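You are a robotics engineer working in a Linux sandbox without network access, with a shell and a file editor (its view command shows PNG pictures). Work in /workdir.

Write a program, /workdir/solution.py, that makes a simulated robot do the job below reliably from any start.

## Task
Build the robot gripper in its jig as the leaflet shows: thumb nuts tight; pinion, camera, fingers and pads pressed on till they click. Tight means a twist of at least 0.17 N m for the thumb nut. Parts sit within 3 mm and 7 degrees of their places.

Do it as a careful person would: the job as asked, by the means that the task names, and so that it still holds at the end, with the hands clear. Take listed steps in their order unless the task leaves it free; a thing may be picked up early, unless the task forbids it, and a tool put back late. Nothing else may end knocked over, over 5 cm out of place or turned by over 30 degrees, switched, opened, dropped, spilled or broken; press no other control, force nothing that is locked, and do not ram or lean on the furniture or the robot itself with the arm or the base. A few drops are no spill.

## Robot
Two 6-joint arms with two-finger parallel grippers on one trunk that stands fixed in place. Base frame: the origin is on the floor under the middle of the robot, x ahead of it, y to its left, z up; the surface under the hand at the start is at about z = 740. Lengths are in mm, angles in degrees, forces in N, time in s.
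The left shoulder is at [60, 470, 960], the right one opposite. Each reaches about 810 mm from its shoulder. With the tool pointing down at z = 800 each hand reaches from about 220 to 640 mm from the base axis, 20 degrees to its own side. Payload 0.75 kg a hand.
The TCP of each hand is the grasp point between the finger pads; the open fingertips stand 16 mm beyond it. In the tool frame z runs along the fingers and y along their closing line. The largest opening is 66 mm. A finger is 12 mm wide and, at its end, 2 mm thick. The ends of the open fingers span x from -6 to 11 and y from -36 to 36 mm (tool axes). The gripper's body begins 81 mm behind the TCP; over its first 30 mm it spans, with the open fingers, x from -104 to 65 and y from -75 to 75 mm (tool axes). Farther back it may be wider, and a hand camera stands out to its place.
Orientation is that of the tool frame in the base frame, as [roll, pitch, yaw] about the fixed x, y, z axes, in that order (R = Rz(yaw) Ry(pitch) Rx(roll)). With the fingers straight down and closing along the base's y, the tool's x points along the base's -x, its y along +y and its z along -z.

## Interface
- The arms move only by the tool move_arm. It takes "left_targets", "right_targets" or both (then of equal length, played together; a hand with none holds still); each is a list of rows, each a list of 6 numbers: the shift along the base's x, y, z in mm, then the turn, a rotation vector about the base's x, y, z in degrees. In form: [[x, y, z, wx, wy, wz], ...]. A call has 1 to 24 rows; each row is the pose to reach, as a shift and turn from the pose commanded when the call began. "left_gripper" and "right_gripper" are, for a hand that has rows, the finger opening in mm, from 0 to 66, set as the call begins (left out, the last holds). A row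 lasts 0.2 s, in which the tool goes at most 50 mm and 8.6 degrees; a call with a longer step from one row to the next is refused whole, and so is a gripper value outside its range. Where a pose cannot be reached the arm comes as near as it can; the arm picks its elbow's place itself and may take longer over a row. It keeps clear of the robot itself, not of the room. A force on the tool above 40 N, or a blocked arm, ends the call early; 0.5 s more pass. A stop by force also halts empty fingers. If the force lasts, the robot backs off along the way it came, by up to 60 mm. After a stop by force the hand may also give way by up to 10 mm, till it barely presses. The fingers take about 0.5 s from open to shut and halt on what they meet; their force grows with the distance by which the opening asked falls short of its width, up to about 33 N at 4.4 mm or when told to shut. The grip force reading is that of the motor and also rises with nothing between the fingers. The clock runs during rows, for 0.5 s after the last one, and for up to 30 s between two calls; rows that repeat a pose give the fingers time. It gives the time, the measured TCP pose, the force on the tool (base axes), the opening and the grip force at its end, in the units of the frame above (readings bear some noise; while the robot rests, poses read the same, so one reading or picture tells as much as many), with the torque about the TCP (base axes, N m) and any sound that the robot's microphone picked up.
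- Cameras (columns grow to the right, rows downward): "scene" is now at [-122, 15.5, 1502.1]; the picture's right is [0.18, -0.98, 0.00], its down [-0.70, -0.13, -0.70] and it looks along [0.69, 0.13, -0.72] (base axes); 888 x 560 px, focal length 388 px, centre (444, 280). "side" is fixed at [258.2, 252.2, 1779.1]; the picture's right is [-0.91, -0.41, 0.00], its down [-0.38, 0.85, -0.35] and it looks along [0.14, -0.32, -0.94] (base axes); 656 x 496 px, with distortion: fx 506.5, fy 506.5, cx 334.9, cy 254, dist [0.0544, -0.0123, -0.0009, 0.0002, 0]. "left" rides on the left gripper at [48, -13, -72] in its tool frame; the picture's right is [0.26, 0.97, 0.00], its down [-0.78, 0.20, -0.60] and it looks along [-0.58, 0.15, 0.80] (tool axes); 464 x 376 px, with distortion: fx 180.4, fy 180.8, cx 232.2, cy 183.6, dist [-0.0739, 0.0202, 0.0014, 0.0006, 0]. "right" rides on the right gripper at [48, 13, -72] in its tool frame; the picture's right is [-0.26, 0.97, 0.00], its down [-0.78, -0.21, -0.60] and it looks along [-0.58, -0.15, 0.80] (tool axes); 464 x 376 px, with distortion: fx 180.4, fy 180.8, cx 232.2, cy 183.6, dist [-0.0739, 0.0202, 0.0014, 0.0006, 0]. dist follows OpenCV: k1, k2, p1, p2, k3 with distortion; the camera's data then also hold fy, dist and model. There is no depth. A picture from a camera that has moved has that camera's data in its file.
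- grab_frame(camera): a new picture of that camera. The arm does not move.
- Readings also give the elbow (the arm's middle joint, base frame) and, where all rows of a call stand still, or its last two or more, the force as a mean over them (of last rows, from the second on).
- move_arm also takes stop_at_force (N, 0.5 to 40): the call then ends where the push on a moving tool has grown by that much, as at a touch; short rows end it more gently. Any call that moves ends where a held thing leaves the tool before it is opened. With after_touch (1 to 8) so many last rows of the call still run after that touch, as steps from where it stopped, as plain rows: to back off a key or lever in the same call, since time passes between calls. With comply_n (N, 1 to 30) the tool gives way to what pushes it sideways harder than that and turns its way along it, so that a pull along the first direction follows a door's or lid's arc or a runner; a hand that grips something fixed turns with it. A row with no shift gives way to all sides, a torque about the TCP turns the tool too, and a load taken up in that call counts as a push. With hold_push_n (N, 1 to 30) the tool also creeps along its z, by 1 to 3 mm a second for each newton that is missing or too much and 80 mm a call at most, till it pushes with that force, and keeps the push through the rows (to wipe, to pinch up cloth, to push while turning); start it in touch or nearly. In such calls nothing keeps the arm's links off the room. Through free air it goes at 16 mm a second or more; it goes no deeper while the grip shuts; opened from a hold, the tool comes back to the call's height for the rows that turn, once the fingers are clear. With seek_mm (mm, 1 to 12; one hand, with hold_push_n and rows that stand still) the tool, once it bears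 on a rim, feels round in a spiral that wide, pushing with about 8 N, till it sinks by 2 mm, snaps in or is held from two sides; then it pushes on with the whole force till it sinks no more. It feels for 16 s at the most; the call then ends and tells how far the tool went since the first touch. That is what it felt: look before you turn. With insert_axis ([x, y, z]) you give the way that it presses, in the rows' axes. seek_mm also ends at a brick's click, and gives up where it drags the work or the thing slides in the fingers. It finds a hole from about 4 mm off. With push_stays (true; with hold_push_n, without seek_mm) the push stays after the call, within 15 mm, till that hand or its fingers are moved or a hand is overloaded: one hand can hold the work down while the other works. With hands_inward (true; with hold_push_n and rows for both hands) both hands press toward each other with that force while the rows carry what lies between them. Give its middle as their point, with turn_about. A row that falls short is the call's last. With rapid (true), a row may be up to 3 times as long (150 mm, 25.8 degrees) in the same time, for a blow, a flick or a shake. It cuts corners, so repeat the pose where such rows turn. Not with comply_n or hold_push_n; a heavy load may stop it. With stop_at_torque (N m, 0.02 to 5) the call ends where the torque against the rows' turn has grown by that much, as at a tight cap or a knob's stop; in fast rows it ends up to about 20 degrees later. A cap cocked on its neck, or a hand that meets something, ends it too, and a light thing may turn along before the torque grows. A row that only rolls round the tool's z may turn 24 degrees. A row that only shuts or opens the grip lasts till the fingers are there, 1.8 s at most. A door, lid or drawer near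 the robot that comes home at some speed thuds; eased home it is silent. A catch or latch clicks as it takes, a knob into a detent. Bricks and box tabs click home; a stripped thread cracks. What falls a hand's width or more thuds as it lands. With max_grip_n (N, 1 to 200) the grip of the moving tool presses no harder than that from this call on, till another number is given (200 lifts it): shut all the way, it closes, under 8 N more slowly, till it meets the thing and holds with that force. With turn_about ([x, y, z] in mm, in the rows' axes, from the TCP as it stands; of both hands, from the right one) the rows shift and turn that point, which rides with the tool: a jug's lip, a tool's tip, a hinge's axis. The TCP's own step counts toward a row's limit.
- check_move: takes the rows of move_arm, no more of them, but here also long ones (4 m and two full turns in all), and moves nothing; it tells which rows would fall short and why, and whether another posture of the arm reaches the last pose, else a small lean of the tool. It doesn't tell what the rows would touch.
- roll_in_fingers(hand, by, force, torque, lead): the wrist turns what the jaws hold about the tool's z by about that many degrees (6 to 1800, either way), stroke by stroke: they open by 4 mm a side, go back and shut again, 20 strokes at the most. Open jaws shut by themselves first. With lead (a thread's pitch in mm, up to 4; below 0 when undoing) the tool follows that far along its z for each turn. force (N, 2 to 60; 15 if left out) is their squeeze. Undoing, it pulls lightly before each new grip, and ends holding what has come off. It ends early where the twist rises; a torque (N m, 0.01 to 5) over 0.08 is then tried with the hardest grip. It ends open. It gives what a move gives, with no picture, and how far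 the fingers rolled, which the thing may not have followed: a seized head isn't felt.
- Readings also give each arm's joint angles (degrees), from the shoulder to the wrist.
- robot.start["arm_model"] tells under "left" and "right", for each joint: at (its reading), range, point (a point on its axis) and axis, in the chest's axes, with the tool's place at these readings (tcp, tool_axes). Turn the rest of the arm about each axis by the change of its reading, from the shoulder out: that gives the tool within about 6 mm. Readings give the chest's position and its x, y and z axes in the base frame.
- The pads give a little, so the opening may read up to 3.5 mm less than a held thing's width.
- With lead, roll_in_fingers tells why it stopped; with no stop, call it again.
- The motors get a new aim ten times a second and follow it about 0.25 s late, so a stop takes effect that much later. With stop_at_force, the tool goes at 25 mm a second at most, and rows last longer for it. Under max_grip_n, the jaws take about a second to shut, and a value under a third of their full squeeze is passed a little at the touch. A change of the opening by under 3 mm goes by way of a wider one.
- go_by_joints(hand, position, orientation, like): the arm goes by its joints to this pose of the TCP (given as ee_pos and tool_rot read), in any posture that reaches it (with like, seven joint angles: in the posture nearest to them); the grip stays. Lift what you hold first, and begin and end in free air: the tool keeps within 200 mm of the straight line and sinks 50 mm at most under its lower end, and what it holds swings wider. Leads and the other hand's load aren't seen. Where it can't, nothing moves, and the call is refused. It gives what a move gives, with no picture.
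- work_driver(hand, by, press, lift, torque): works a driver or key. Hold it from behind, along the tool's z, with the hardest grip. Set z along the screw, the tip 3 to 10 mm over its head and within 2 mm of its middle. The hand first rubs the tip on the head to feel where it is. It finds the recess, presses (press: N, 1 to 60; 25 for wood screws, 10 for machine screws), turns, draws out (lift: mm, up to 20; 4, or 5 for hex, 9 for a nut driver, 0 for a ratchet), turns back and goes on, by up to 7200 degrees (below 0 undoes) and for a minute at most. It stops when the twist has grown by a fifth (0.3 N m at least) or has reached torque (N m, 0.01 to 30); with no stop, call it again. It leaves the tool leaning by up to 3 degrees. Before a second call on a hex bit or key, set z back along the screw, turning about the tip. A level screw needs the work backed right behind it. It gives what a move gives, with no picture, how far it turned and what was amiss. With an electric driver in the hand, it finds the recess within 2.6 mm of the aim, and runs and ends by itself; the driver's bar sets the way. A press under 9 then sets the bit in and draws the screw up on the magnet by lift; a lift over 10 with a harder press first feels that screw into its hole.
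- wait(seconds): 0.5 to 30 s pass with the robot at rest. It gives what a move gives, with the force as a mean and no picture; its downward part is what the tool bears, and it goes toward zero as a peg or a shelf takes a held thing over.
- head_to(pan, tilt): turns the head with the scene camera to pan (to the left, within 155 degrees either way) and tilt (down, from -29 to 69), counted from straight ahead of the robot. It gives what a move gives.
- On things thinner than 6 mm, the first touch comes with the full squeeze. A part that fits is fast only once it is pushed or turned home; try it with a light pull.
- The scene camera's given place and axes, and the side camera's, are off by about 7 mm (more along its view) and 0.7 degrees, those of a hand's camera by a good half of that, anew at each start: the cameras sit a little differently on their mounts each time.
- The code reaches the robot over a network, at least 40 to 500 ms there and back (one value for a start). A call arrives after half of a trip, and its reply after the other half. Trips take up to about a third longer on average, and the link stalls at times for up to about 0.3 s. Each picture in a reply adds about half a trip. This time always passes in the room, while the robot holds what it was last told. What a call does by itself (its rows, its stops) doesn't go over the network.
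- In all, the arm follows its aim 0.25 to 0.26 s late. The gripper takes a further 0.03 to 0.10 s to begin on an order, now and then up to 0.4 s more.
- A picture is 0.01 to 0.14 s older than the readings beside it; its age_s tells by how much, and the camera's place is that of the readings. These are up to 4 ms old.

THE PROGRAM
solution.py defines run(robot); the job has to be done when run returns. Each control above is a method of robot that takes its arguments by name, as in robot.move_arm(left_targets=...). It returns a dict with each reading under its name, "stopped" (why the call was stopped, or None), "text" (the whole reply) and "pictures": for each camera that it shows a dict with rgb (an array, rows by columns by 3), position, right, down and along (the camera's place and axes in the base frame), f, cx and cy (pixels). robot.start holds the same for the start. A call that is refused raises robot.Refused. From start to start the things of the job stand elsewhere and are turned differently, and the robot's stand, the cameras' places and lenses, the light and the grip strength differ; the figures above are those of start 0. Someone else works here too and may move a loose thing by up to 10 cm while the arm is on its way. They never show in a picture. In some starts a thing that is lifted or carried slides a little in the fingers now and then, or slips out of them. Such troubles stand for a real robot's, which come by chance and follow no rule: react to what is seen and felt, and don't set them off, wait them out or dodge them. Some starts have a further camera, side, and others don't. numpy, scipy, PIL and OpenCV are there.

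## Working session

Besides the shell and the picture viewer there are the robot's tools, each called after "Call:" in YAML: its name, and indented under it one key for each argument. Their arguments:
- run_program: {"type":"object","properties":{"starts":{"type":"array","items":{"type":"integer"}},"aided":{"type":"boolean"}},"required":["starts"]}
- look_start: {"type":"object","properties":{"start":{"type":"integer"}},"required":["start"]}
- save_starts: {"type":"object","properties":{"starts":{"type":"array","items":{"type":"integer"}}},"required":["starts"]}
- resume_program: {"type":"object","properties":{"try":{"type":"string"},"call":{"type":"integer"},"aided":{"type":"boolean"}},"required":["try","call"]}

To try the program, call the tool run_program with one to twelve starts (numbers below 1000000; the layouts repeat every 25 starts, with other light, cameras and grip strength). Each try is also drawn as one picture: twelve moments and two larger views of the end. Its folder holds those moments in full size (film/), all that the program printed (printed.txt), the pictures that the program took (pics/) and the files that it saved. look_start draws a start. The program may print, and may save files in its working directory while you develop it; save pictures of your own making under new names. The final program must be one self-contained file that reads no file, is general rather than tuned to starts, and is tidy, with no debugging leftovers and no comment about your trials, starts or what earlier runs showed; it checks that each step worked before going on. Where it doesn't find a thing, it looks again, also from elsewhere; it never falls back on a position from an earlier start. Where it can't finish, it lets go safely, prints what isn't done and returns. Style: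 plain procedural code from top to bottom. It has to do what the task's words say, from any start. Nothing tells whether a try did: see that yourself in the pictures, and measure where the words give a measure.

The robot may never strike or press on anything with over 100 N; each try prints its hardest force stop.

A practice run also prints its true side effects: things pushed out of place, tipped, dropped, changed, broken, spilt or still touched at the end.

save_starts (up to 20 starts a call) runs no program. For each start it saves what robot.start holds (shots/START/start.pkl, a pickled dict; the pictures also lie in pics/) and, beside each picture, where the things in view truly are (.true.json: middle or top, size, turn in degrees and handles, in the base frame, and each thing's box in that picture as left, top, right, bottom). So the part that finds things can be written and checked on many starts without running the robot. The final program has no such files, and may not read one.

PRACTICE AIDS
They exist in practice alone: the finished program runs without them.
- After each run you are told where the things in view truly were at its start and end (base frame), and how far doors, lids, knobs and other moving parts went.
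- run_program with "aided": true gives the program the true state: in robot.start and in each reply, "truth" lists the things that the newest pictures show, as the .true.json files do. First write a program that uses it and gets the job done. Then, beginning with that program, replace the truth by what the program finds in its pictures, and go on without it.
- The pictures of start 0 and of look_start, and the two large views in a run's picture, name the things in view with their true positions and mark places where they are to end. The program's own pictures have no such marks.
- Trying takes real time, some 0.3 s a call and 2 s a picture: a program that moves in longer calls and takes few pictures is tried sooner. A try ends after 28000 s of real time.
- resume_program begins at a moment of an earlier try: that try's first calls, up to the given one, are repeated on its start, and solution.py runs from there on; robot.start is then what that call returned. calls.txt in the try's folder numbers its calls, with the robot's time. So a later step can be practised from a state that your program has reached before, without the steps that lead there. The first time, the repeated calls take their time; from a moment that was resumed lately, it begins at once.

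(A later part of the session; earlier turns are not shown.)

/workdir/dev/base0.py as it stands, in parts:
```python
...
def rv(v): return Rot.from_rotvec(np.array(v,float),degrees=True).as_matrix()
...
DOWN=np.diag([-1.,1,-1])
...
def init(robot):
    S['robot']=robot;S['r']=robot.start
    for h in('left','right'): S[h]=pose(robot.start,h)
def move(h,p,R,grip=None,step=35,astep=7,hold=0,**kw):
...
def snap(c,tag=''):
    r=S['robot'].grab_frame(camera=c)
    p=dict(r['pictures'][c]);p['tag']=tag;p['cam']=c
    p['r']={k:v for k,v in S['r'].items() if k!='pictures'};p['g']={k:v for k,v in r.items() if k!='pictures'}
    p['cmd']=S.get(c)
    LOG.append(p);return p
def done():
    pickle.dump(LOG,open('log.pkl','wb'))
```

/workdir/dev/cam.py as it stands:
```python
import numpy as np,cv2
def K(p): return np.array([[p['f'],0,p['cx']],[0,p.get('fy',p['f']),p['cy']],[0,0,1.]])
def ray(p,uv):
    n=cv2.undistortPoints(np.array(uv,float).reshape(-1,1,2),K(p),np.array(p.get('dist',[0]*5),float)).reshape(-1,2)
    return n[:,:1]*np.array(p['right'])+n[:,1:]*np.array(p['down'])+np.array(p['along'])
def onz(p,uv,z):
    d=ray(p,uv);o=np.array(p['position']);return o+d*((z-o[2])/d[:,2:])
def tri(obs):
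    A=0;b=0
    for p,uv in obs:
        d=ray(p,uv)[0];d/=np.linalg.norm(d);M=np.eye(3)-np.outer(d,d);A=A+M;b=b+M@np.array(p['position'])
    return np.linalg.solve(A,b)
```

```bash
cd /workdir; ls -R runs | head -60; head -c 7000 runs/003_start0/printed.txt | cut -c1-1500; cat runs/003_start0/calls.txt | cut -c1-400 | head -20
```

```text
runs:
003_start0

runs/003_start0:
calls.txt
film
film.png
log.pkl
pics
printed.txt
solution.py

runs/003_start0/film:
00_0s.png
01_6s.png
02_6s.png
03_13s.png
04_13s.png
05_19s.png
06_19s.png
07_25s.png
08_25s.png
09_28s.png
10_28s.png
11_29s.png

runs/003_start0/pics:
000_left.json
000_left.png
000_right.json
000_right.png
000_scene.json
000_scene.png
000_side.json
000_side.png
002_right.json
002_right.png
006_right.json
006_right.png
008_right.json
008_right.png
010_right.json
010_right.png
012_right.json
012_right.png
014_right.json
014_right.png
017_right.json
017_right.png
019_right.json
019_right.png
021_right.json
021_right.png
023_right.json
023_right.png
026_right.json
026_right.png
028_right.json
028_right.png
030_right.json
/workdir/runs/003_start0 ['.link', 'solution.py', 'printed.txt', 'pics']
[{'name': 'servo motor', 'centre': [377.0, 68.0, 767.0], 'size': [40.0, 20.0, 55.0], 'yaw': -83.0, 'tilt': 0, 'foot_top_z': [740.0, 795.0]}, {'name': 'motor controller', 'centre': [520.0, 135.0, 760.0], 'size': [14.0, 38.0, 40.0], 'yaw': -89.0, 'tilt': 0, 'foot_top_z': [740.0, 779.0]}, {'name': 'battery pack', 'centre': [360.0, 146.0, 760.0], 'size': [18.0, 32.0, 40.0], 'yaw': -128.0, 'tilt': 0, 'foot_top_z': [740.0, 779.0]}, {'name': 'guide deck', 'centre': [544.0, 254.0, 751.0], 'size': [170.0, 58.0, 22.0], 'yaw': -102.0, 'tilt': 0, 'foot_top_z': [740.0, 762.0]}, {'name': 'slotted cover', 'centre': [648.0, 208.0, 748.0], 'size':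 [170.0, 58.0, 16.0], 'yaw': -83.0, 'tilt': 0, 'foot_top_z': [740.0, 756.0]}, {'name': 'orange rack bar', 'centre': [442.0, -244.0, 757.0], 'size': [70.0, 24.0, 34.0], 'yaw': -125.0, 'tilt': 0, 'foot_top_z': [740.0, 773.0]}, {'name': 'steel roller', 'centre': [619.0, -246.0, 745.0], 'size': [12.0, 12.0, 11.0], 'yaw': -91.0, 'tilt': 0, 'foot_top_z': [740.0, 751.0]}, {'name': 'cover spacer', 'centre': [559.0, -368.0, 746.0], 'size': [16.0, 16.0, 13.0], 'yaw': -110.0, 'tilt': 0, 'foot_top_z': [740.0, 753.0]}, {'name': 'blue rack bar', 'centre': [362.0, -370.0, 757.0], 'size': [70.0, 24.0, 34.0], 'yaw': -91.0, 'tilt': 0, 'foot_top_z': [740.0, 773.0]}, {'name': 'steel roller', 'centre': [448.0, -162.0, 745.0], 'size': [12.0, 12.0, 11.0], 'yaw': -55.0, 'tilt': 0, 'foot_top_z': [740.0, 751.0]}, {'name': 'cover spacer', 'centre': [532.0, -406.0, 746.0], 'siz
move left [ 330.  330. 1000.] err [-0.1 -1.1  3.8] [-0.2  0.6 -0.1] F [8.0, -4.5, 2.6] None 2.4
0.968472957611084 time_s: 2.4
left_ee_pos: [329.9, 328.9, 1003.8]
left_tool_rot: [-179.8, -0.6, 179.9]
left_force: [8.0, -4.5, 2.6]
left_ft_torque: [0.2, 0.2, 0.0]
left_opening: 65.9
left_grasp_force: 0.0
left_joint angles: [27.3, -8.9, 0.0, 110.8, 0.4, 78.5, 27.1]
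left_elbow: [70.9, 464.2, 1266.0]
right_ee_pos: [348.4, -230.0, 1041.3]
right_tool_rot: [-179.6, -0.6, -179.9]
right_force: [1.9, 0.6, 0.5]
right_ft_torque: [-0.09, 0.11, 0.02]
right_opening: 65.9
right_grasp_force: 0.1
right_joint angles: [39.7, 3.6, 0.0, 89.3, 0.1, 87.9, 39.6]
right_elbow: [120.2, -420.1, 1256.0]
left joints allow a turn about the tool's z of: [200.0, -140.0]
chest position: [0.0, 0.2, 960.1]
chest axes: [[1.0, 0.0, 0.0], [0.0, 1.0, 0.0], [0.0, 0.0, 1.0]]
head pan, tilt: [10.4, 45.8] dict_keys(['stopped', 'text', 'time_s', 'left_ee_pos', 'left_tool_rot', 'left_force', 'left_ft_torque', 'left_opening', 'left_grasp_force', 'left_joint angles', 'left_elbow', 'right_ee_pos', 'right_tool_rot', 'right_force', 'right_ft_torque', 'right_opening', 'right_grasp_force', 'right_joint angles', 'right_elbow', "left joints allow a turn about the tool's z of", 'chest position', 'chest axes', 'head pan, tilt', 'truth', 'pictures']) <class 'dict'> []
0.5575199127197266 taken dict_keys(['stopped', 'text', 'taken', 'truth', 'pictures'])
move right [ 560. -200. 1050.] err [-2.9  0.8 -2.6] [0.2 0.9 0.3] F [-10.0, -6.9, -3.4] None 4.6
move right [ 815. -290.  965.] err [-112.9   39.7   37. ] [ 0.7 -0.3  0.4] F [-2.1, -1.5, 2.5] None 6.4
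move right [ 815. -190.  965.] err [-113.8  -59.1   35. ] [0.5 0.  0.4] F [0.0, -0.7, 2.8] None 7.5
move right [815. -90. 965.] err [-116.4 -152.5   28.5] [0.4 0.7 0.4] F [-3.6, -1.7, 0.9] None 8.5
move right [815.  10. 965.] err [-116.6 -249.4   25. ] [0.3 0.8 0.5] F [1.3, 0.3, -0.5] None 9.6
move right [779.  10. 888.] err [-117.4 -250.    12.1] [-0.2  1.8  0.3] F [19.1, 8.2, -3.4] None 11.2
move right [779. -90. 888.] err [-116.2 -250.2   17.1] [0.2 1.6 0. ] F [16.1, 5.2, -2.5] None 12.6
move right [ 779. -190.  888.] err [-117.  -251.    15.5] [0.6 1.6 0.2] F [15.3, 1.5, -2.1] None 14.2
move right [ 779. -290.  888.] err [-121.8 -246.5   17.6] [1.  1.4 0.2] F [-2.9, 1.1, -3.3] None 15.6
move right [ 743. -290.  811.] err [-118.4 -244.8   32. ] [0.9 0.3 0.7] F [3.9, 0.6, 0.8] None 17.1
move right [ 743. -190.  811.] err [-120.5 -245.6   25. ] [0.9 0.9 0.5] F [3.5, 0.4, -1.5] None 18.5
move right [743. -90. 811.] err [-122.7 -245.9   30.7] [0.7 0.2 0.7] F [-9.4, -3.3, 2.1] None 20.0
move right [743.  10. 811.] err [-121.1 -249.5   29.8] [0.4 0.2 0.7] F [-10.3, -5.2, 2.0] None 21.4
move right [ 500. -300. 1000.] err [-115.9 -246.6   27.2] [ 1.2  0.6 -0.1] F [2.6, -0.6, -4.3] None 24.9
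move right [ 330. -400. 1000.] err [-114.2 -249.    36.2] [ 1.3 -0.4 -0.1] F [4.7, -5.8, 2.6] None 26.7
time_s: 28.0
left_ee_pos: [328.8, 330.0, 1003.7]
left_tool_rot: [-179.7, -0.4, 179.9]
left_force: [3.6, -1.9, 0.9]
left_ft_torque: [0.06, 0.08, 0.01]
left_opening: 65.9
left_grasp_force: 0.0
left_joint angles: [27.2, -9.3, 0.0, 111.3, 0.5, 78.3, 26.9]
left_elbow: [69.0, 465.1, 1266.1]
right_ee_pos: [215.6, -648.6, 1036.0]
right_tool_rot: [178.6, 0.4, 180.0]
right_force: [4.9, -5.3, 1.8]
right_ft_torque: [-0.23, -0.06, -0.01]
right_opening: 65.9
right_grasp_force: 0.1
right_joint angles: [-49.9, -22.4, 0.0, 117.1, 1.1, 86.2, -50.0]
right_elbow: [22.0, -423.9, 1260.0]
chest position: [0.0, 0.2, 960.1]
chest axes: [[1.0, 0.0, 0.0], [0.0, 1.0, 0.0], [0.0, 0.0, 1.0]]
head pan, tilt: [-4.9, 40.1] []
1 2.4 s move_arm
2 2.5 s grab_frame
3 4.6 s move_arm
4 6.4 s move_arm
5 6.6 s grab_frame
6 7.5 s move_arm
7 7.6 s grab_frame
8 8.5 s move_arm
9 8.7 s grab_frame
10 9.6 s move_arm
11 9.7 s grab_frame
12 11.2 s move_arm
13 11.3 s grab_frame
14 12.6 s move_arm
15 12.8 s grab_frame
16 14.2 s move_arm
17 14.3 s grab_frame
18 15.6 s move_arm
19 15.8 s grab_frame
20 17.1 s move_arm
```

View /workdir/runs/003_start0/film.png

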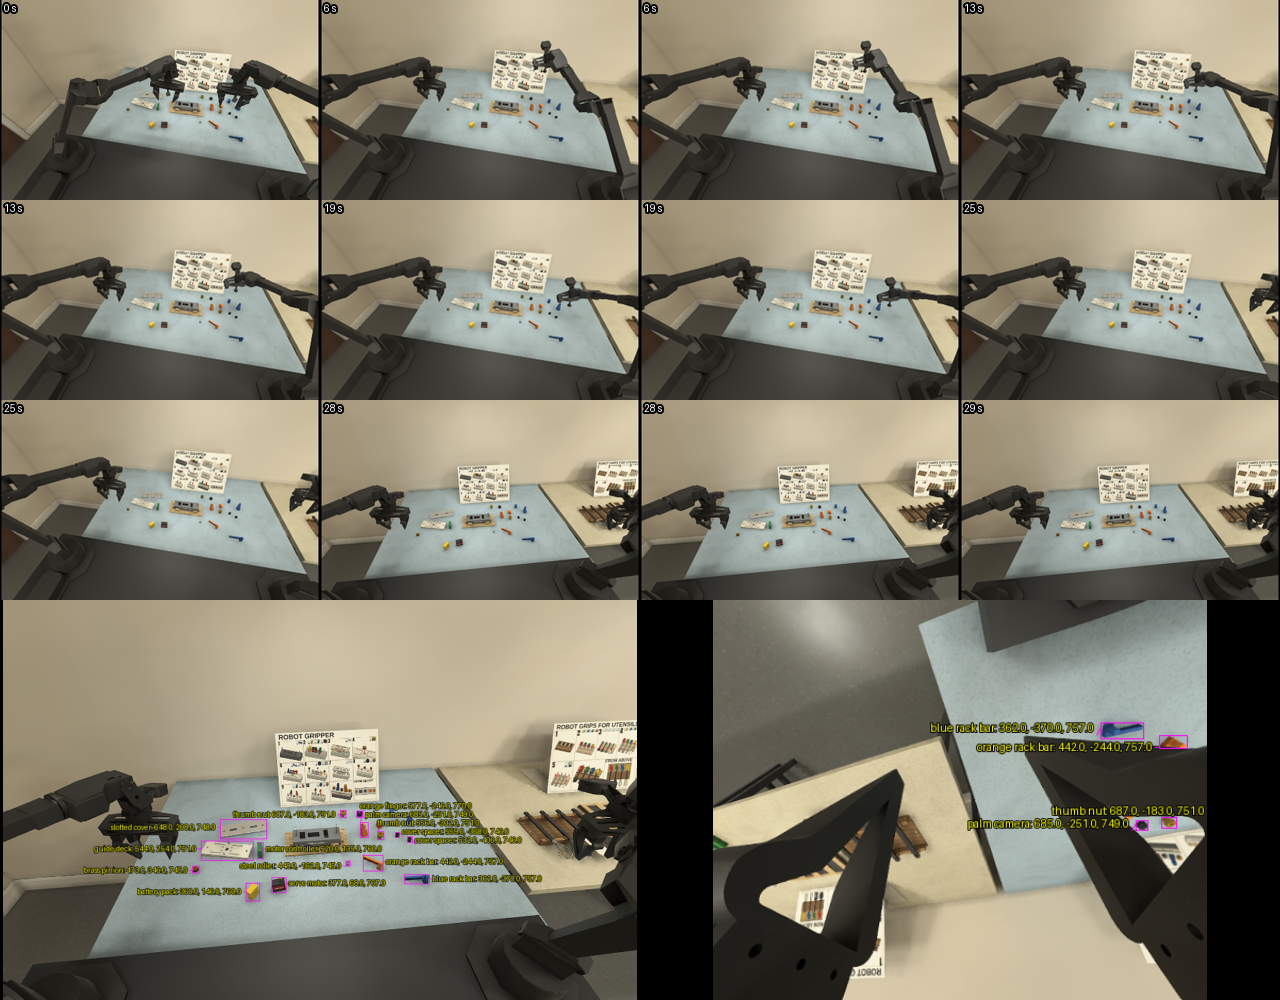

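```bash
cd /workdir; cat > /tmp/a.py <<'E'
import pickle,json,glob,numpy as np,cv2,collections,sys
sys.path.insert(0,'dev')
from cam import *
A=collections.defaultdict(list)
for s in range(25):
    seen={}
    for f in glob.glob(f'shots/{s}/pics/*.true.json'):
        for t in json.load(open(f))['things']:
            seen[(t['name'],tuple(t.get('centre',t.get('top'))))]=t
    for k,t in seen.items(): A[k[0]].append((s,t))
pickle.dump(dict(A),open('dev/layouts.pkl','wb'))
for n,L in A.items():
    c=np.array([t['centre'] for s,t in L])
    dl=np.hypot(c[:,0]-60,c[:,1]-470);dr=np.hypot(c[:,0]-60,c[:,1]+470)
    print(n,'L',np.percentile(dl,[0,50,100]).round(),'R',np.percentile(dr,[0,50,90,100]).round(),'min',np.minimum(dl,dr).max().round())
E
python3 /tmp/a.py; python3 -c "
import cv2,numpy as np
a=cv2.imread('runs/003_start0/film/11_29s.png');print(a.shape)
import glob
f=sorted(glob.glob('runs/003_start0/pics/*png'));print(f[-2:])
a=cv2.imread(f[-2]);b=cv2.imread(f[-1])
a=cv2.resize(a[170:430,250:650],None,fx=4,fy=4,interpolation=cv2.INTER_CUBIC)
cv2.imwrite('/tmp/m.png',a)
"
```

```text
servo motor L [404. 472. 562.] R [595. 721. 764. 826.] min 562.0
motor controller L [329. 421. 569.] R [681. 781. 837. 903.] min 569.0
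battery pack L [298. 349. 492.] R [ 685.  876.  937. 1027.] min 492.0
guide deck L [480. 507. 562.] R [778. 896. 933. 949.] min 562.0
slotted cover L [580. 614. 669.] R [ 865.  981. 1012. 1029.] min 669.0
orange rack bar L [590. 673. 810.] R [369. 460. 522. 546.] min 546.0
steel roller L [587. 753. 908.] R [400. 526. 595. 674.] min 674.0
cover spacer L [ 719.  863. 1075.] R [369. 488. 593. 617.] min 617.0
blue rack bar L [676. 809. 924.] R [286. 385. 445. 514.] min 514.0
brass pinion L [295. 431. 533.] R [ 784.  976. 1047. 1098.] min 533.0
thumb nut L [631. 829. 962.] R [524. 605. 686. 715.] min 715.0
palm camera L [776. 846. 954.] R [537. 675. 720. 729.] min 729.0
orange finger L [ 798.  906. 1005.] R [494. 563. 610. 638.] min 638.0
(400, 640, 3)
['runs/003_start0/pics/035_scene.png', 'runs/003_start0/pics/036_side.png']
```

View /tmp/m.png

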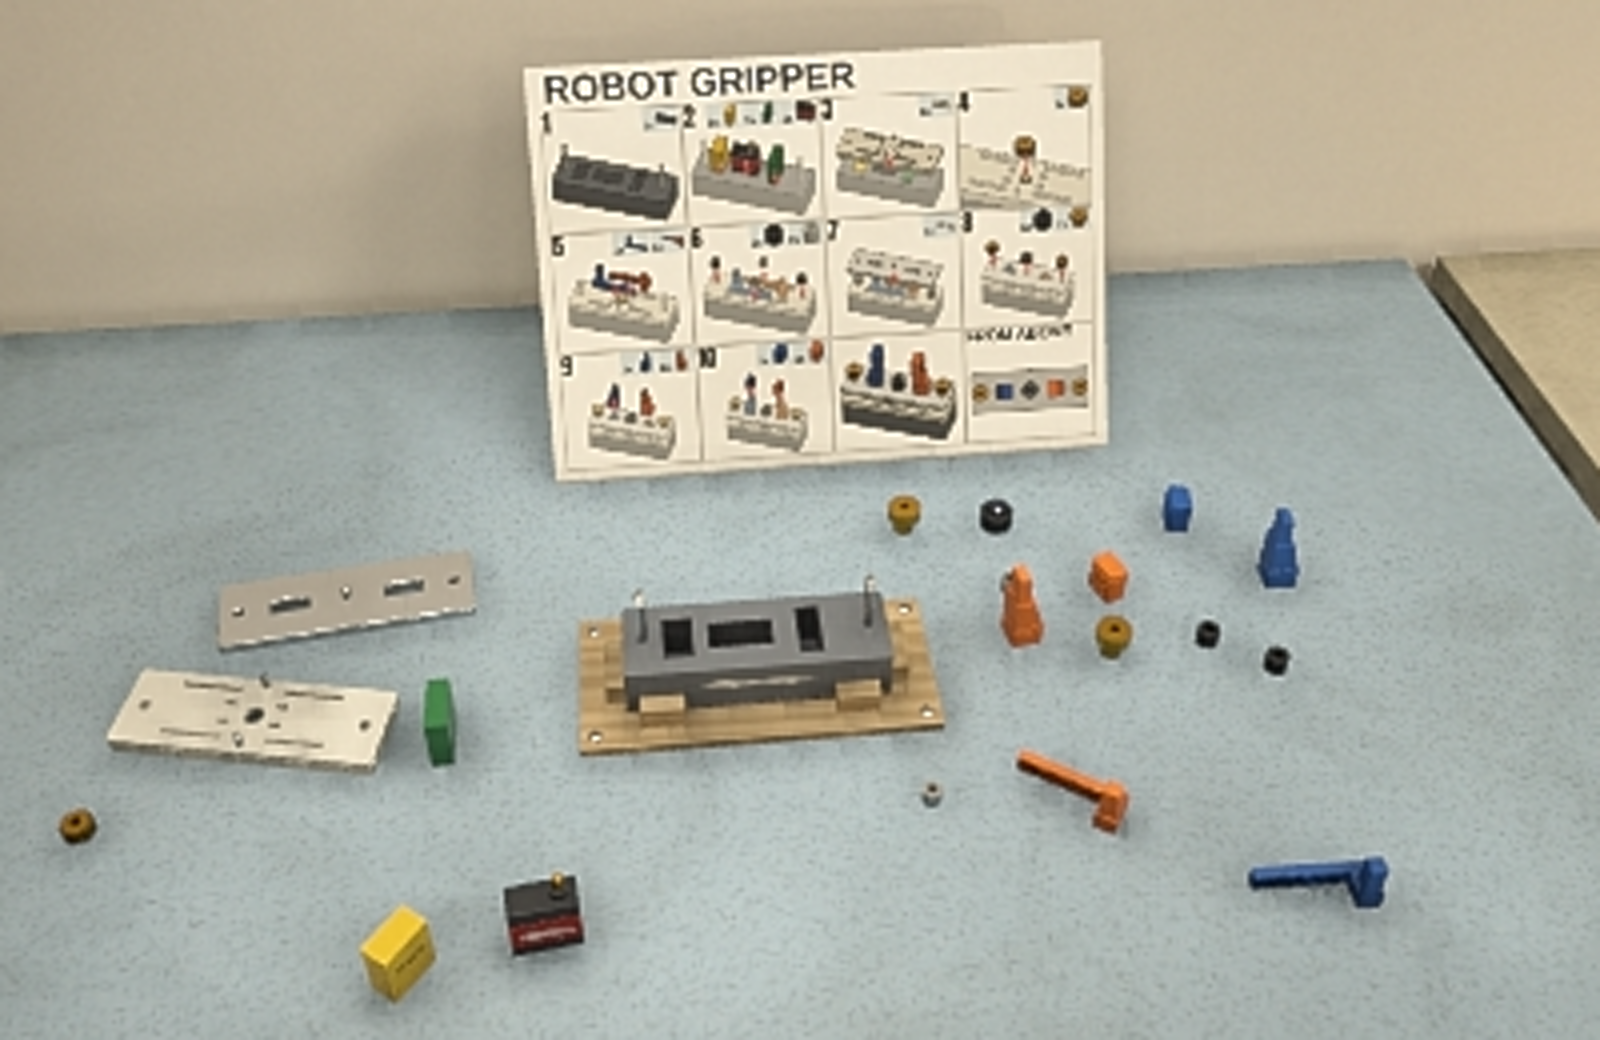

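```bash
cd /workdir; cat > /tmp/a.py <<'E'
import pickle,json,glob,numpy as np,cv2,collections,sys
sys.path.insert(0,'dev')
from cam import *
ims=[]
X,Y=np.meshgrid(np.arange(850,250,-3.),np.arange(550,-550,-3.),indexing='ij')
for s in range(25):
    P=pickle.load(open(f'shots/{s}/start.pkl','rb'))['pictures'];p=P['scene']
    d=np.stack([X,Y,0*X+750],-1)-p['position']
    u=d@p['right']/(d@p['along'])*p['f']+p['cx'];v=d@p['down']/(d@p['along'])*p['f']+p['cy']
    im=cv2.remap(p['rgb'],u.astype('f'),v.astype('f'),cv2.INTER_LINEAR)
    for y in(470,-470):
        for r in (600,700): cv2.circle(im,(int((550-y)/3),int((850-60)/3)),r//3,(255,0,255))
    cv2.putText(im,str(s)+('' if 'side' in P else ' noside'),(3,15),0,.6,(255,255,0),2)
    ims.append(im)
cv2.imwrite('/tmp/m.png',np.vstack([np.hstack(ims[i*5:i*5+5]) for i in range(5)])[...,::-1])
E
python3 /tmp/a.py
```

```text
(no output)
```

View /tmp/m.png

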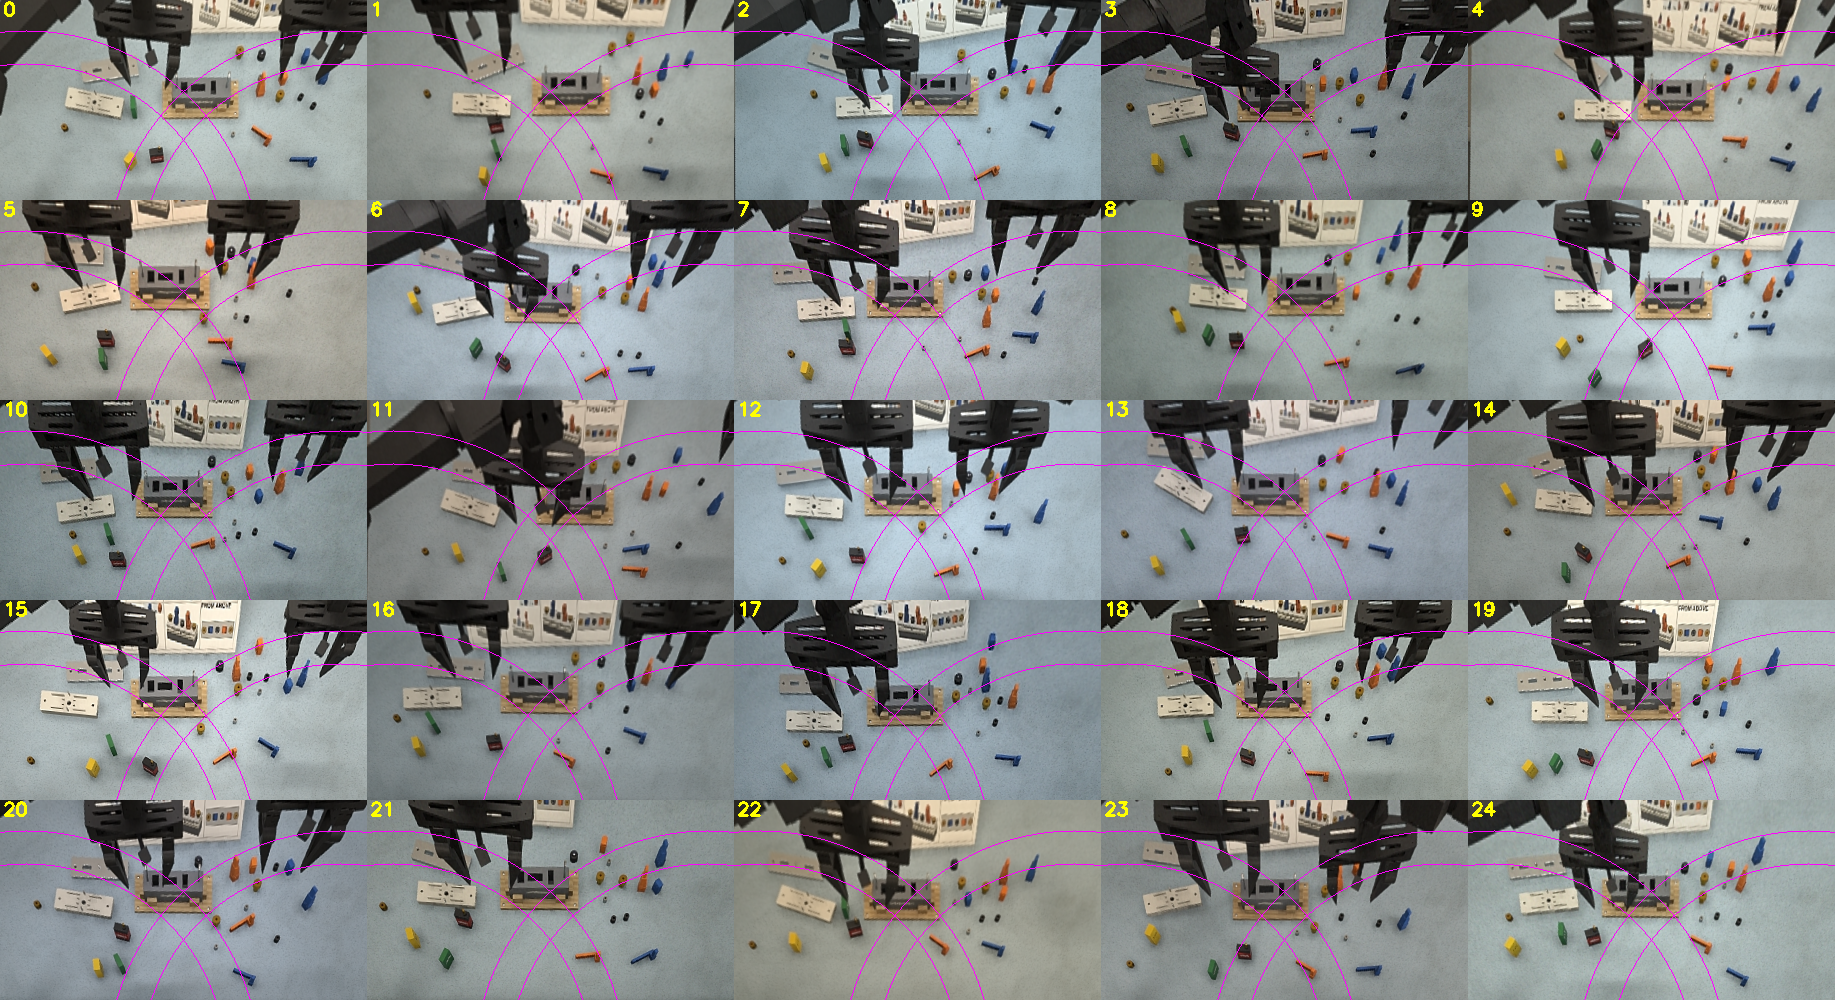

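```bash
cd /workdir; cat >> dev/base0.py <<'E'
SH={'left':np.array([60,470,960.]),'right':np.array([60,-470,960.])}
def reach(h,p,R): return np.linalg.norm(np.array(p)-199.8*R[:,2]-SH[h])
def lean(az,tilt,roll=0): return rv([0,0,az])@rv([0,-tilt,0])@DOWN@rv([0,0,roll])
def azim(h,p): return np.degrees(np.arctan2(p[1]-SH[h][1],p[0]-SH[h][0]))
def clip(h,p,R,m=598):
    w=np.array(p)-199.8*R[:,2]-SH[h];n=np.linalg.norm(w)
    return np.array(p)-w/n*max(0,n-m)
E
cat dev/base0.py > solution.py; cat >> solution.py <<'E'
def run(robot):
    init(robot)
    up=np.array([130,0,278.]);up/=np.linalg.norm(up);n=np.array([-up[2],0,up[0]])
    move('left',[330,400,1000],DOWN)
    for h,ys,roll in (('right',(-290,-190,-90),160),('left',(10,-90),-160)):
        move(h,[600,SH[h][1]*.5,1050],lean(azim(h,[800,ys[0]]),80,roll))
        for j,v in enumerate((245,160,75)):
            for y in ys[::1 if j%2==0 else -1]:
                p=np.array([765,y,740])+up*v+n*45
                R=lean(azim(h,p),85-j*6,roll)
                move(h,clip(h,p,R),R,66);snap(h,f'leaf{j}_{y}')
        move(h,[600,SH[h][1]*.5,1050],R)
        move(h,[330,SH[h][1]*.85,1000],DOWN)
    done()
E
```

```text
(no output)
```

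Call:
run_program:
  starts: [0]
  aided: true

```text
start 0: the program ran to its end; ended at 46 s after 37 calls; force stops 0; side effects: none; picture: runs/004_start0/film.png
truly, at the start (base frame, mm): servo motor middle [377.0, 68.0, 767.0], turned -83.0 degrees; motor controller middle [520.0, 135.0, 760.0], turned -89.0 degrees; battery pack middle [360.0, 146.0, 760.0], turned -128.0 degrees; guide deck middle [544.0, 254.0, 751.0], turned -102.0 degrees; slotted cover middle [648.0, 208.0, 748.0], turned -83.0 degrees; orange rack bar middle [442.0, -244.0, 757.0], turned -125.0 degrees; steel roller middle [619.0, -246.0, 745.0], turned -91.0 degrees; cover spacer middle [559.0, -368.0, 746.0], turned -110.0 degrees; blue rack bar middle [362.0, -370.0, 757.0], turned -91.0 degrees; steel roller middle [448.0, -162.0, 745.0], turned -55.0 degrees; cover spacer middle [532.0, -406.0, 746.0], turned -93.0 degrees; brass pinion middle [473.0, 346.0, 745.0], turned -97.0 degrees; thumb nut middle [687.0, -183.0, 751.0], turned -85.0 degrees; thumb nut middle [556.0, -302.0, 751.0], turned -81.0 degrees; palm camera middle [685.0, -251.0, 749.0], turned -121.0 degrees; orange finger middle [577.0, -246.0, 770.0], turned -80.0 degrees
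truly, at the end (base frame, mm): servo motor middle [377.0, 68.0, 767.0], turned -83.0 degrees; motor controller middle [520.0, 135.0, 760.0], turned -89.0 degrees; battery pack middle [360.0, 146.0, 760.0], turned -128.0 degrees; guide deck middle [544.0, 254.0, 751.0], turned -102.0 degrees; slotted cover middle [648.0, 208.0, 748.0], turned -83.0 degrees; orange rack bar middle [442.0, -244.0, 757.0], turned -125.0 degrees; steel roller middle [619.0, -246.0, 745.0], turned -91.0 degrees; cover spacer middle [559.0, -368.0, 746.0], turned -110.0 degrees; blue rack bar middle [362.0, -370.0, 757.0], turned -91.0 degrees; steel roller middle [448.0, -162.0, 745.0], turned -55.0 degrees; cover spacer middle [532.0, -406.0, 746.0], turned -93.0 degrees; brass pinion middle [473.0, 346.0, 745.0], turned -97.0 degrees; thumb nut middle [687.0, -183.0, 751.0], turned -85.0 degrees; thumb nut middle [556.0, -302.0, 751.0], turned -81.0 degrees; palm camera middle [685.0, -251.0, 749.0], turned -121.0 degrees; orange finger middle [577.0, -246.0, 770.0], turned -80.0 degrees
move left [ 330.  400. 1000.] err [-0.9 -2.4  5.4] [-0.6  0.2  0.1] F [7.9, -1.8, 2.9] None 2.6
move right [ 600. -235. 1050.] err [-33.3  -2.9  -5.1] [-13.6   2.7  14.5] F [-7.7, -5.1, 1.2] None 7.6
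move right [ 828. -290.  981.] err [-33.9  -3.   -5.8] [-13.8   2.8  13.3] F [-9.5, -1.7, 4.5] None 9.6
move right [ 807.7 -197.4  979.7] err [-33.3   0.5  -6.2] [-14.5   0.4  13.4] F [-9.8, -3.4, 4.8] None 11.2
move right [ 773.5 -117.   977.4] err [-34.3   2.2  -7.9] [-14.7  -0.9  13.5] F [-9.5, -3.8, 6.7] None 12.7
move right [ 764.6 -104.2  904.9] err [-33.7  -4.   -2.5] [-13.   -1.2  14.6] F [-1.7, -0.6, 3.2] None 14.3
move right [ 792. -190.  904.] err [-33.7  -4.8 -29.5] [-13.4   2.7  14.6] F [10.1, 4.6, -9.6] None 15.8
move right [ 792. -290.  904.] err [-32.   -3.8 -24.3] [-13.2   4.   14.7] F [14.4, 3.6, -8.9] None 17.2
move right [ 756. -290.  827.] err [-30.6  -2.7   0.6] [-11.6   2.1  15.8] F [1.4, 0.8, 3.2] None 18.7
move right [ 756. -190.  827.] err [-38.3   3.1  -5.7] [-11.6   1.   16. ] F [-9.4, -3.3, 6.3] None 20.1
move right [748.6 -94.1 828. ] err [-37.9   2.   -6.3] [-11.6  -0.3  16.2] F [-7.2, -4.8, 7.4] None 21.6
move right [ 600. -235. 1050.] err [-29.1  -1.  -11.2] [-11.5   0.4  15.9] F [9.9, 3.7, -2.2] None 24.2
move right [ 330.  -399.5 1000. ] err [-30.5   0.9   2.7] [-12.8   1.   14.6] F [7.3, 4.3, 0.8] None 29.1
move left [ 600.  235. 1050.] err [-2.8  0.1 -1.1] [1.1 1.4 0.8] F [-8.4, 4.2, -0.1] None 33.9
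move left [743.   60.9 975.5] err [ 3.4  0.3 -5.7] [0.8 1.9 1.7] F [0.2, 1.0, 2.8] None 36.7
move left [7.034e+02 9.000e-01 9.731e+02] err [ -0.1  -3.7 -16.3] [1.6 2.2 1.1] F [-0.3, -4.7, -6.6] None 38.1
move left [690.6 -12.4 907.1] err [-1.7 -1.2  3.8] [0.7 0.8 1.4] F [0.4, -1.0, 2.4] None 39.4
move left [732.2  47.6 905.9] err [ -1.7   2.6 -10.7] [1.4 1.7 1.4] F [0.1, 2.3, 3.0] None 41.1
move left [715.   37.1 832.7] err [11.9 11.3 52. ] [-1.5 -2.3  2.5] F [-0.1, -1.2, 1.2] None 42.2
move left [672.2 -22.6 838.4] err [ 7.8 10.3 33.5] [-0.6 -1.4  2.1] F [0.7, -4.5, -9.8] None 43.9
move left [ 600.  235. 1050.] err [  79.8 -245.8 -178.9] [-0.4 -1.2  2.2] F [1.0, -5.4, -15.0] None 45.0
move left [ 330.   399.5 1000. ] err [ 349.3 -409.6 -128.9] [-87.1  12.6 102.3] F [1.6, -5.1, -14.9] None 45.8
```

```bash
cd /workdir; cat > /tmp/a.py <<'E'
import pickle,numpy as np,cv2
L=pickle.load(open('runs/004_start0/log.pkl','rb'))
for p in L:
    print(p['tag'],[l for l in p['r']['text'].split('\n') if not l.startswith(('left_','right_','chest','head','time'))], p['r'][p['cam']+'_joint angles'])
ims=[p['rgb'] for p in L]+[L[0]['rgb']*0]
cv2.imwrite('/tmp/m.png',np.vstack([np.hstack(ims[i*4:i*4+4]) for i in range(4)])[...,::-1])
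E
python3 /tmp/a.py
```

```text
leaf0_-290 ["right joints allow a turn about the tool's z of: [130.0, -220.0]"] [9.7, 52.8, 0.0, 52.1, 99.1, 15.0, 45.1]
leaf0_-190 ["right joints allow a turn about the tool's z of: [120.0, -230.0]"] [17.3, 55.6, 0.0, 47.1, 92.4, 14.1, 51.5]
leaf0_-90 ["right joints allow a turn about the tool's z of: [120.0, -230.0]"] [24.1, 56.3, 0.0, 46.3, 90.8, 13.6, 53.2]
leaf1_-90 ["right joints allow a turn about the tool's z of: [120.0, -230.0]"] [24.8, 60.8, 0.0, 47.3, 91.9, 13.8, 51.8]
leaf1_-190 ["right joints allow a turn about the tool's z of: [130.0, -220.0]"] [17.8, 60.4, 0.0, 52.4, 100.7, 14.2, 42.8]
leaf1_-290 ["right joints allow a turn about the tool's z of: [150.0, -190.0]"] [10.1, 53.4, 0.0, 65.7, 121.8, 17.3, 20.4]
leaf2_-290 ["right joints allow a turn about the tool's z of: [170.0, -180.0]"] [10.7, 53.0, 0.0, 75.6, 134.3, 20.8, 6.6]
leaf2_-190 ["right joints allow a turn about the tool's z of: [150.0, -190.0]"] [19.5, 58.5, 0.0, 65.0, 124.2, 16.5, 18.2]
leaf2_-90 ["right joints allow a turn about the tool's z of: [120.0, -230.0]"] [26.6, 67.0, 0.0, 46.9, 89.0, 13.5, 54.8]
leaf0_10 ["left joints allow a turn about the tool's z of: [210.0, -170.0]"] [31.3, 69.0, 0.0, 24.4, 151.2, -4.1, 9.3]
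leaf0_-90 ["left joints allow a turn about the tool's z of: [210.0, -170.0]"] [36.7, 69.3, 0.0, 25.8, 146.1, -3.1, 14.1]
leaf1_-90 ["left joints allow a turn about the tool's z of: [210.0, -170.0]"] [38.1, 70.5, 0.0, 29.2, 138.2, -3.0, 22.1]
leaf1_10 ["left joints allow a turn about the tool's z of: [250.0, -140.0]"] [32.5, 70.8, 0.0, 31.1, 128.7, -2.1, 31.3]
leaf2_10 ['left hand out of reach, approached as far as the arm can: row 1 (row 1: joint 2 at its end (1 is at the shoulder); short by 9.0 mm and 1.0 degrees)', "left joints allow a turn about the tool's z of: [260.0, -150.0]"] [32.7, 70.9, 0.0, 32.2, 123.8, -2.1, 36.6]
leaf2_-90 ["left joints allow a turn about the tool's z of: [260.0, -150.0]"] [38.3, 70.9, 0.0, 33.8, 111.8, -1.8, 48.2]
```

View /tmp/m.png

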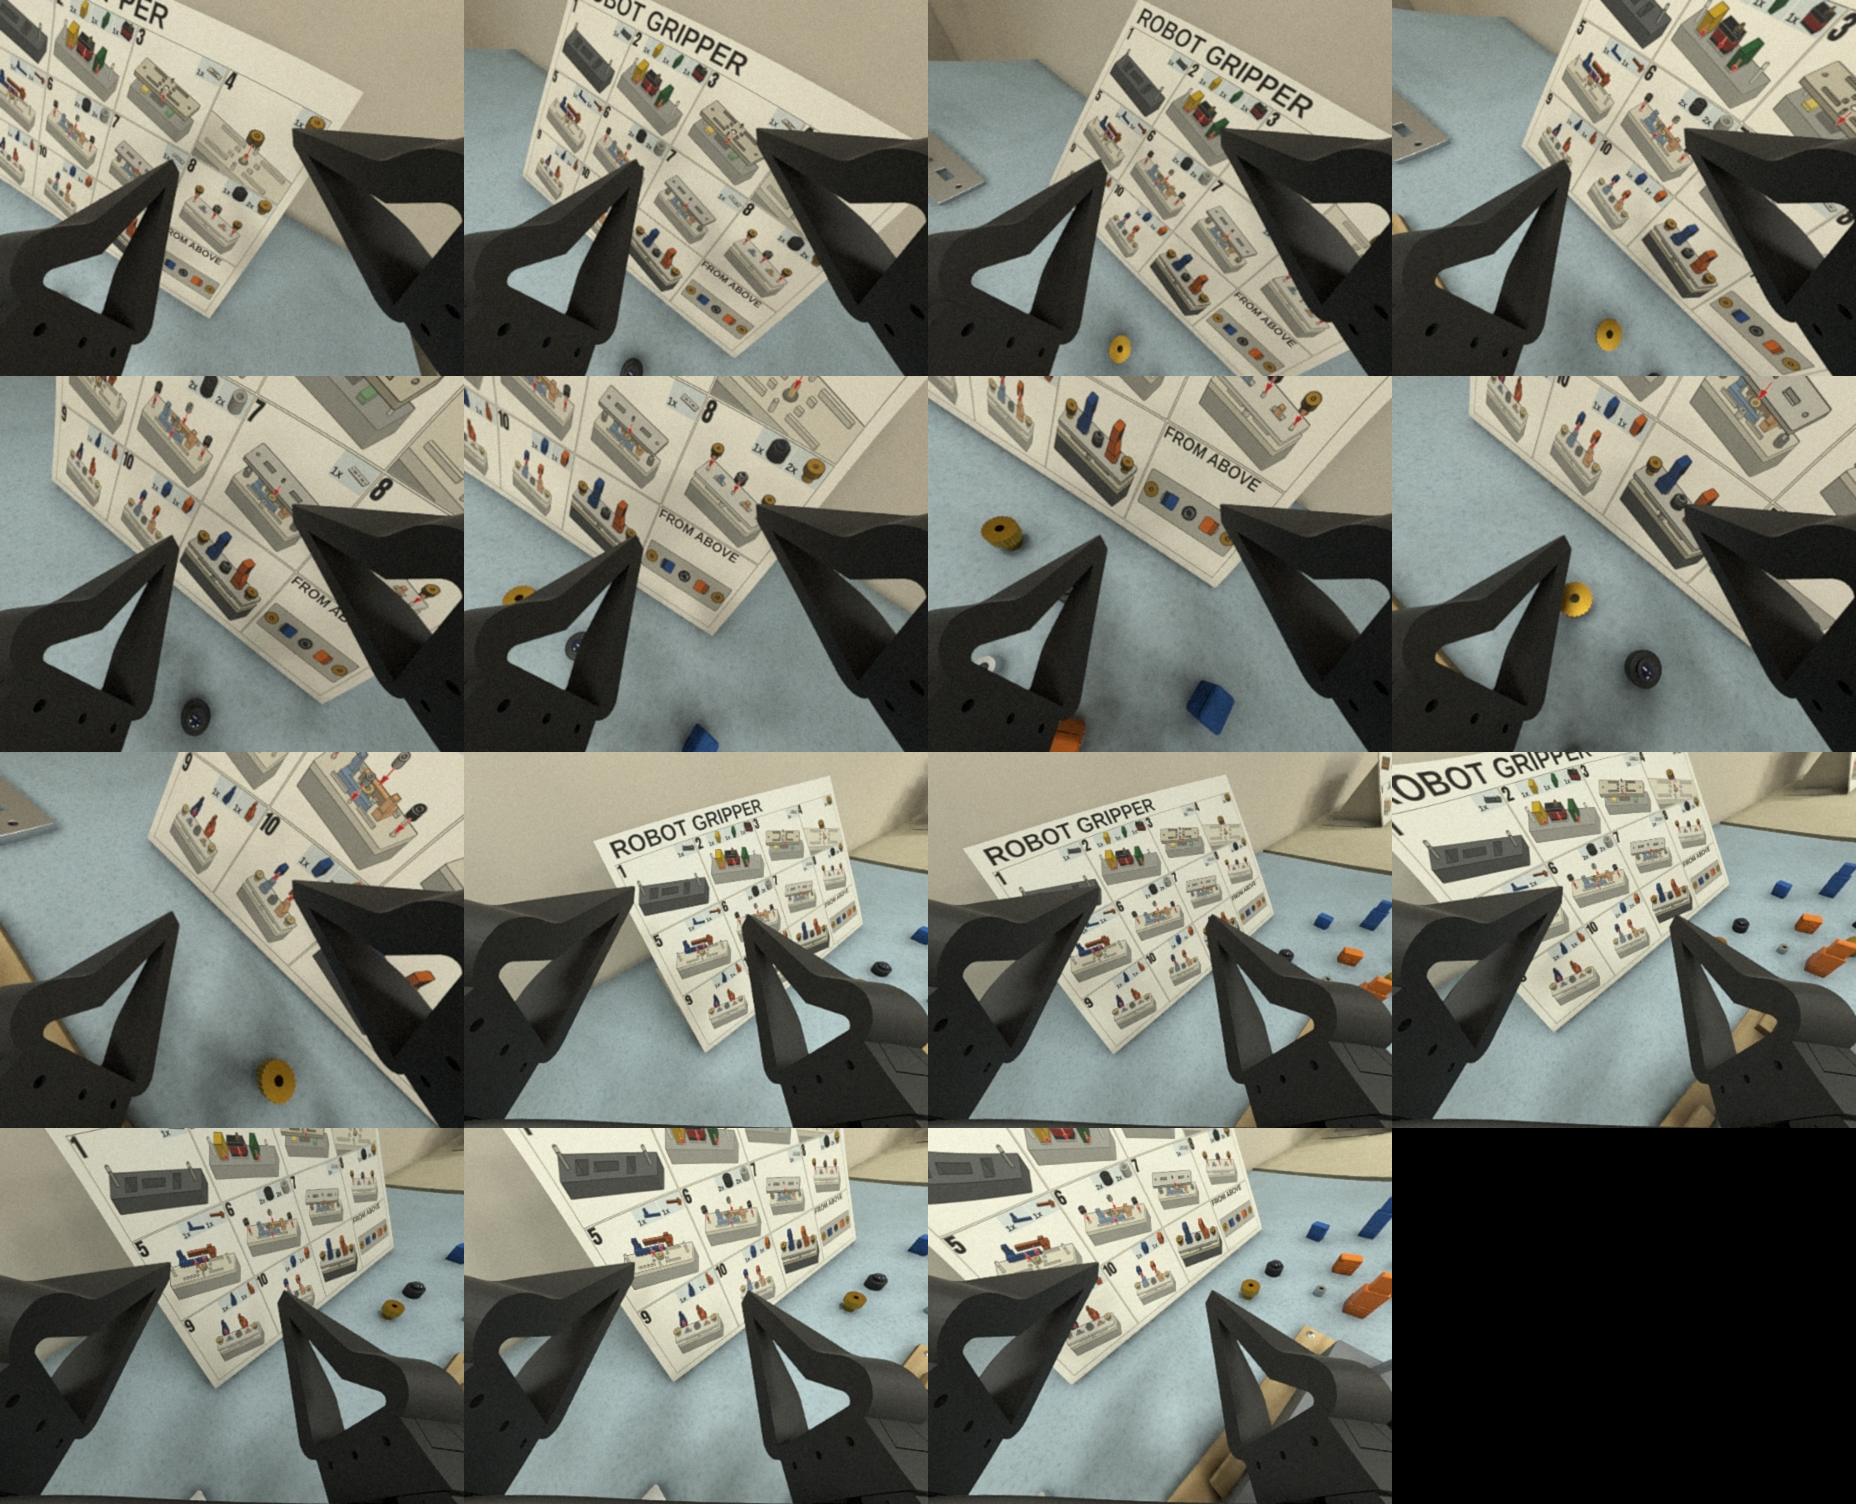

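```bash
cd /workdir; cat > /tmp/a.py <<'E'
import pickle,numpy as np,cv2,sys
sys.path.insert(0,'dev')
from cam import *
L=pickle.load(open('runs/004_start0/log.pkl','rb'))+pickle.load(open('runs/003_start0/log.pkl','rb'))[:5]
up=np.array([130,0,278.]);up/=np.linalg.norm(up)
k=4
U,V=np.meshgrid(np.arange(-60,480,1/k),np.arange(360,-50,-1/k))
def samp(p,U,V):
    P=np.array([765,65,740.])+U[...,None]*[0,-1,0]+V[...,None]*up-p['position']
    z=P@p['along'];x=P@p['right']/z;y=P@p['down']/z;r=x*x+y*y;k1,k2,p1,p2,_=p['dist']
    g=1+k1*r+k2*r*r
    u=(x*g+2*p1*x*y+p2*(r+2*x*x))*p['f']+p['cx'];v=(y*g+p1*(r+2*y*y)+2*p2*x*y)*p['fy']+p['cy']
    u[z<10]=-9
    return u.astype('f'),v.astype('f')
M={c:cv2.dilate((np.max([cv2.blur(p['rgb'].max(2),(3,3)) for p in L if p['cam']==c],0)<115).astype('u1'),np.ones((7,7))) for c in('left','right')}
ims=[cv2.remap(p['rgb'],*samp(p,U,V),cv2.INTER_CUBIC) for p in L]
sift=cv2.SIFT_create();F=[sift.detectAndCompute(cv2.resize(i,None,fx=.5,fy=.5,interpolation=cv2.INTER_AREA),None) for i in ims]
H={1:np.eye(3)}
def match(i,j):
    m=[a for a,b in cv2.BFMatcher().knnMatch(F[i][1],F[j][1],k=2) if a.distance<.75*b.distance]
    if len(m)<8:return 0,None
    h,ok=cv2.findHomography(np.array([F[i][0][a.queryIdx].pt for a in m])*2,np.array([F[j][0][a.trainIdx].pt for a in m])*2,cv2.RANSAC,3)
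    return ok.sum(),h
C={}
while len(H)<len(L):
    for i in H:
        for j in range(len(L)):
            if j not in H and (i,j) not in C:C[i,j]=match(i,j)
    (i,j),(n,h)=max(((a,b) for a,b in C.items() if a[1] not in H),key=lambda t:t[1][0]*(3 if t[0][0]==1 else 1))
    if n<12:break
    H[j]=h@H[i]
acc=0;ws=1e-12
for j,h in H.items():
    g=cv2.perspectiveTransform(np.stack(np.meshgrid(np.arange(U.shape[1]),np.arange(U.shape[0])),-1).astype('d'),h)
    u,v=samp(L[j],g[...,0]/k-60,360-g[...,1]/k)
    im=cv2.remap(L[j]['rgb'],u,v,cv2.INTER_CUBIC).astype('f')
    J=np.stack([*np.gradient(u),*np.gradient(v)],-1);a=np.abs(J[...,0]*J[...,3]-J[...,1]*J[...,2])/np.sqrt((J**2).sum(-1)+1e-9)*k
    m=1-M[L[j]['cam']];m[:2]=m[-2:]=0;m[:,:2]=m[:,-2:]=0
    w=cv2.remap(m,u,v,0)*np.minimum(a,3)**8
    acc=acc+im*w[...,None];ws=ws+w
o=(acc/ws[...,None]);o=np.clip((o+1.0*(o-cv2.GaussianBlur(o,(0,0),3)))*1.25,0,255)
cv2.imwrite('dev/leaflet.png',o[150:-130,170:-170,::-1])
E
python3 /tmp/a.py
```

```text
/tmp/a.py:37: RuntimeWarning: overflow encountered in square
  J=np.stack([*np.gradient(u),*np.gradient(v)],-1);a=np.abs(J[...,0]*J[...,3]-J[...,1]*J[...,2])/np.sqrt((J**2).sum(-1)+1e-9)*k
numpy/_core/_methods.py:51: RuntimeWarning: overflow encountered in reduce
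  return umr_sum(a, axis, dtype, out, keepdims, initial, where)
[ WARN:0@36.866] global loadsave.cpp:1063 imwrite_ Unsupported depth image for selected encoder is fallbacked to CV_8U.
```

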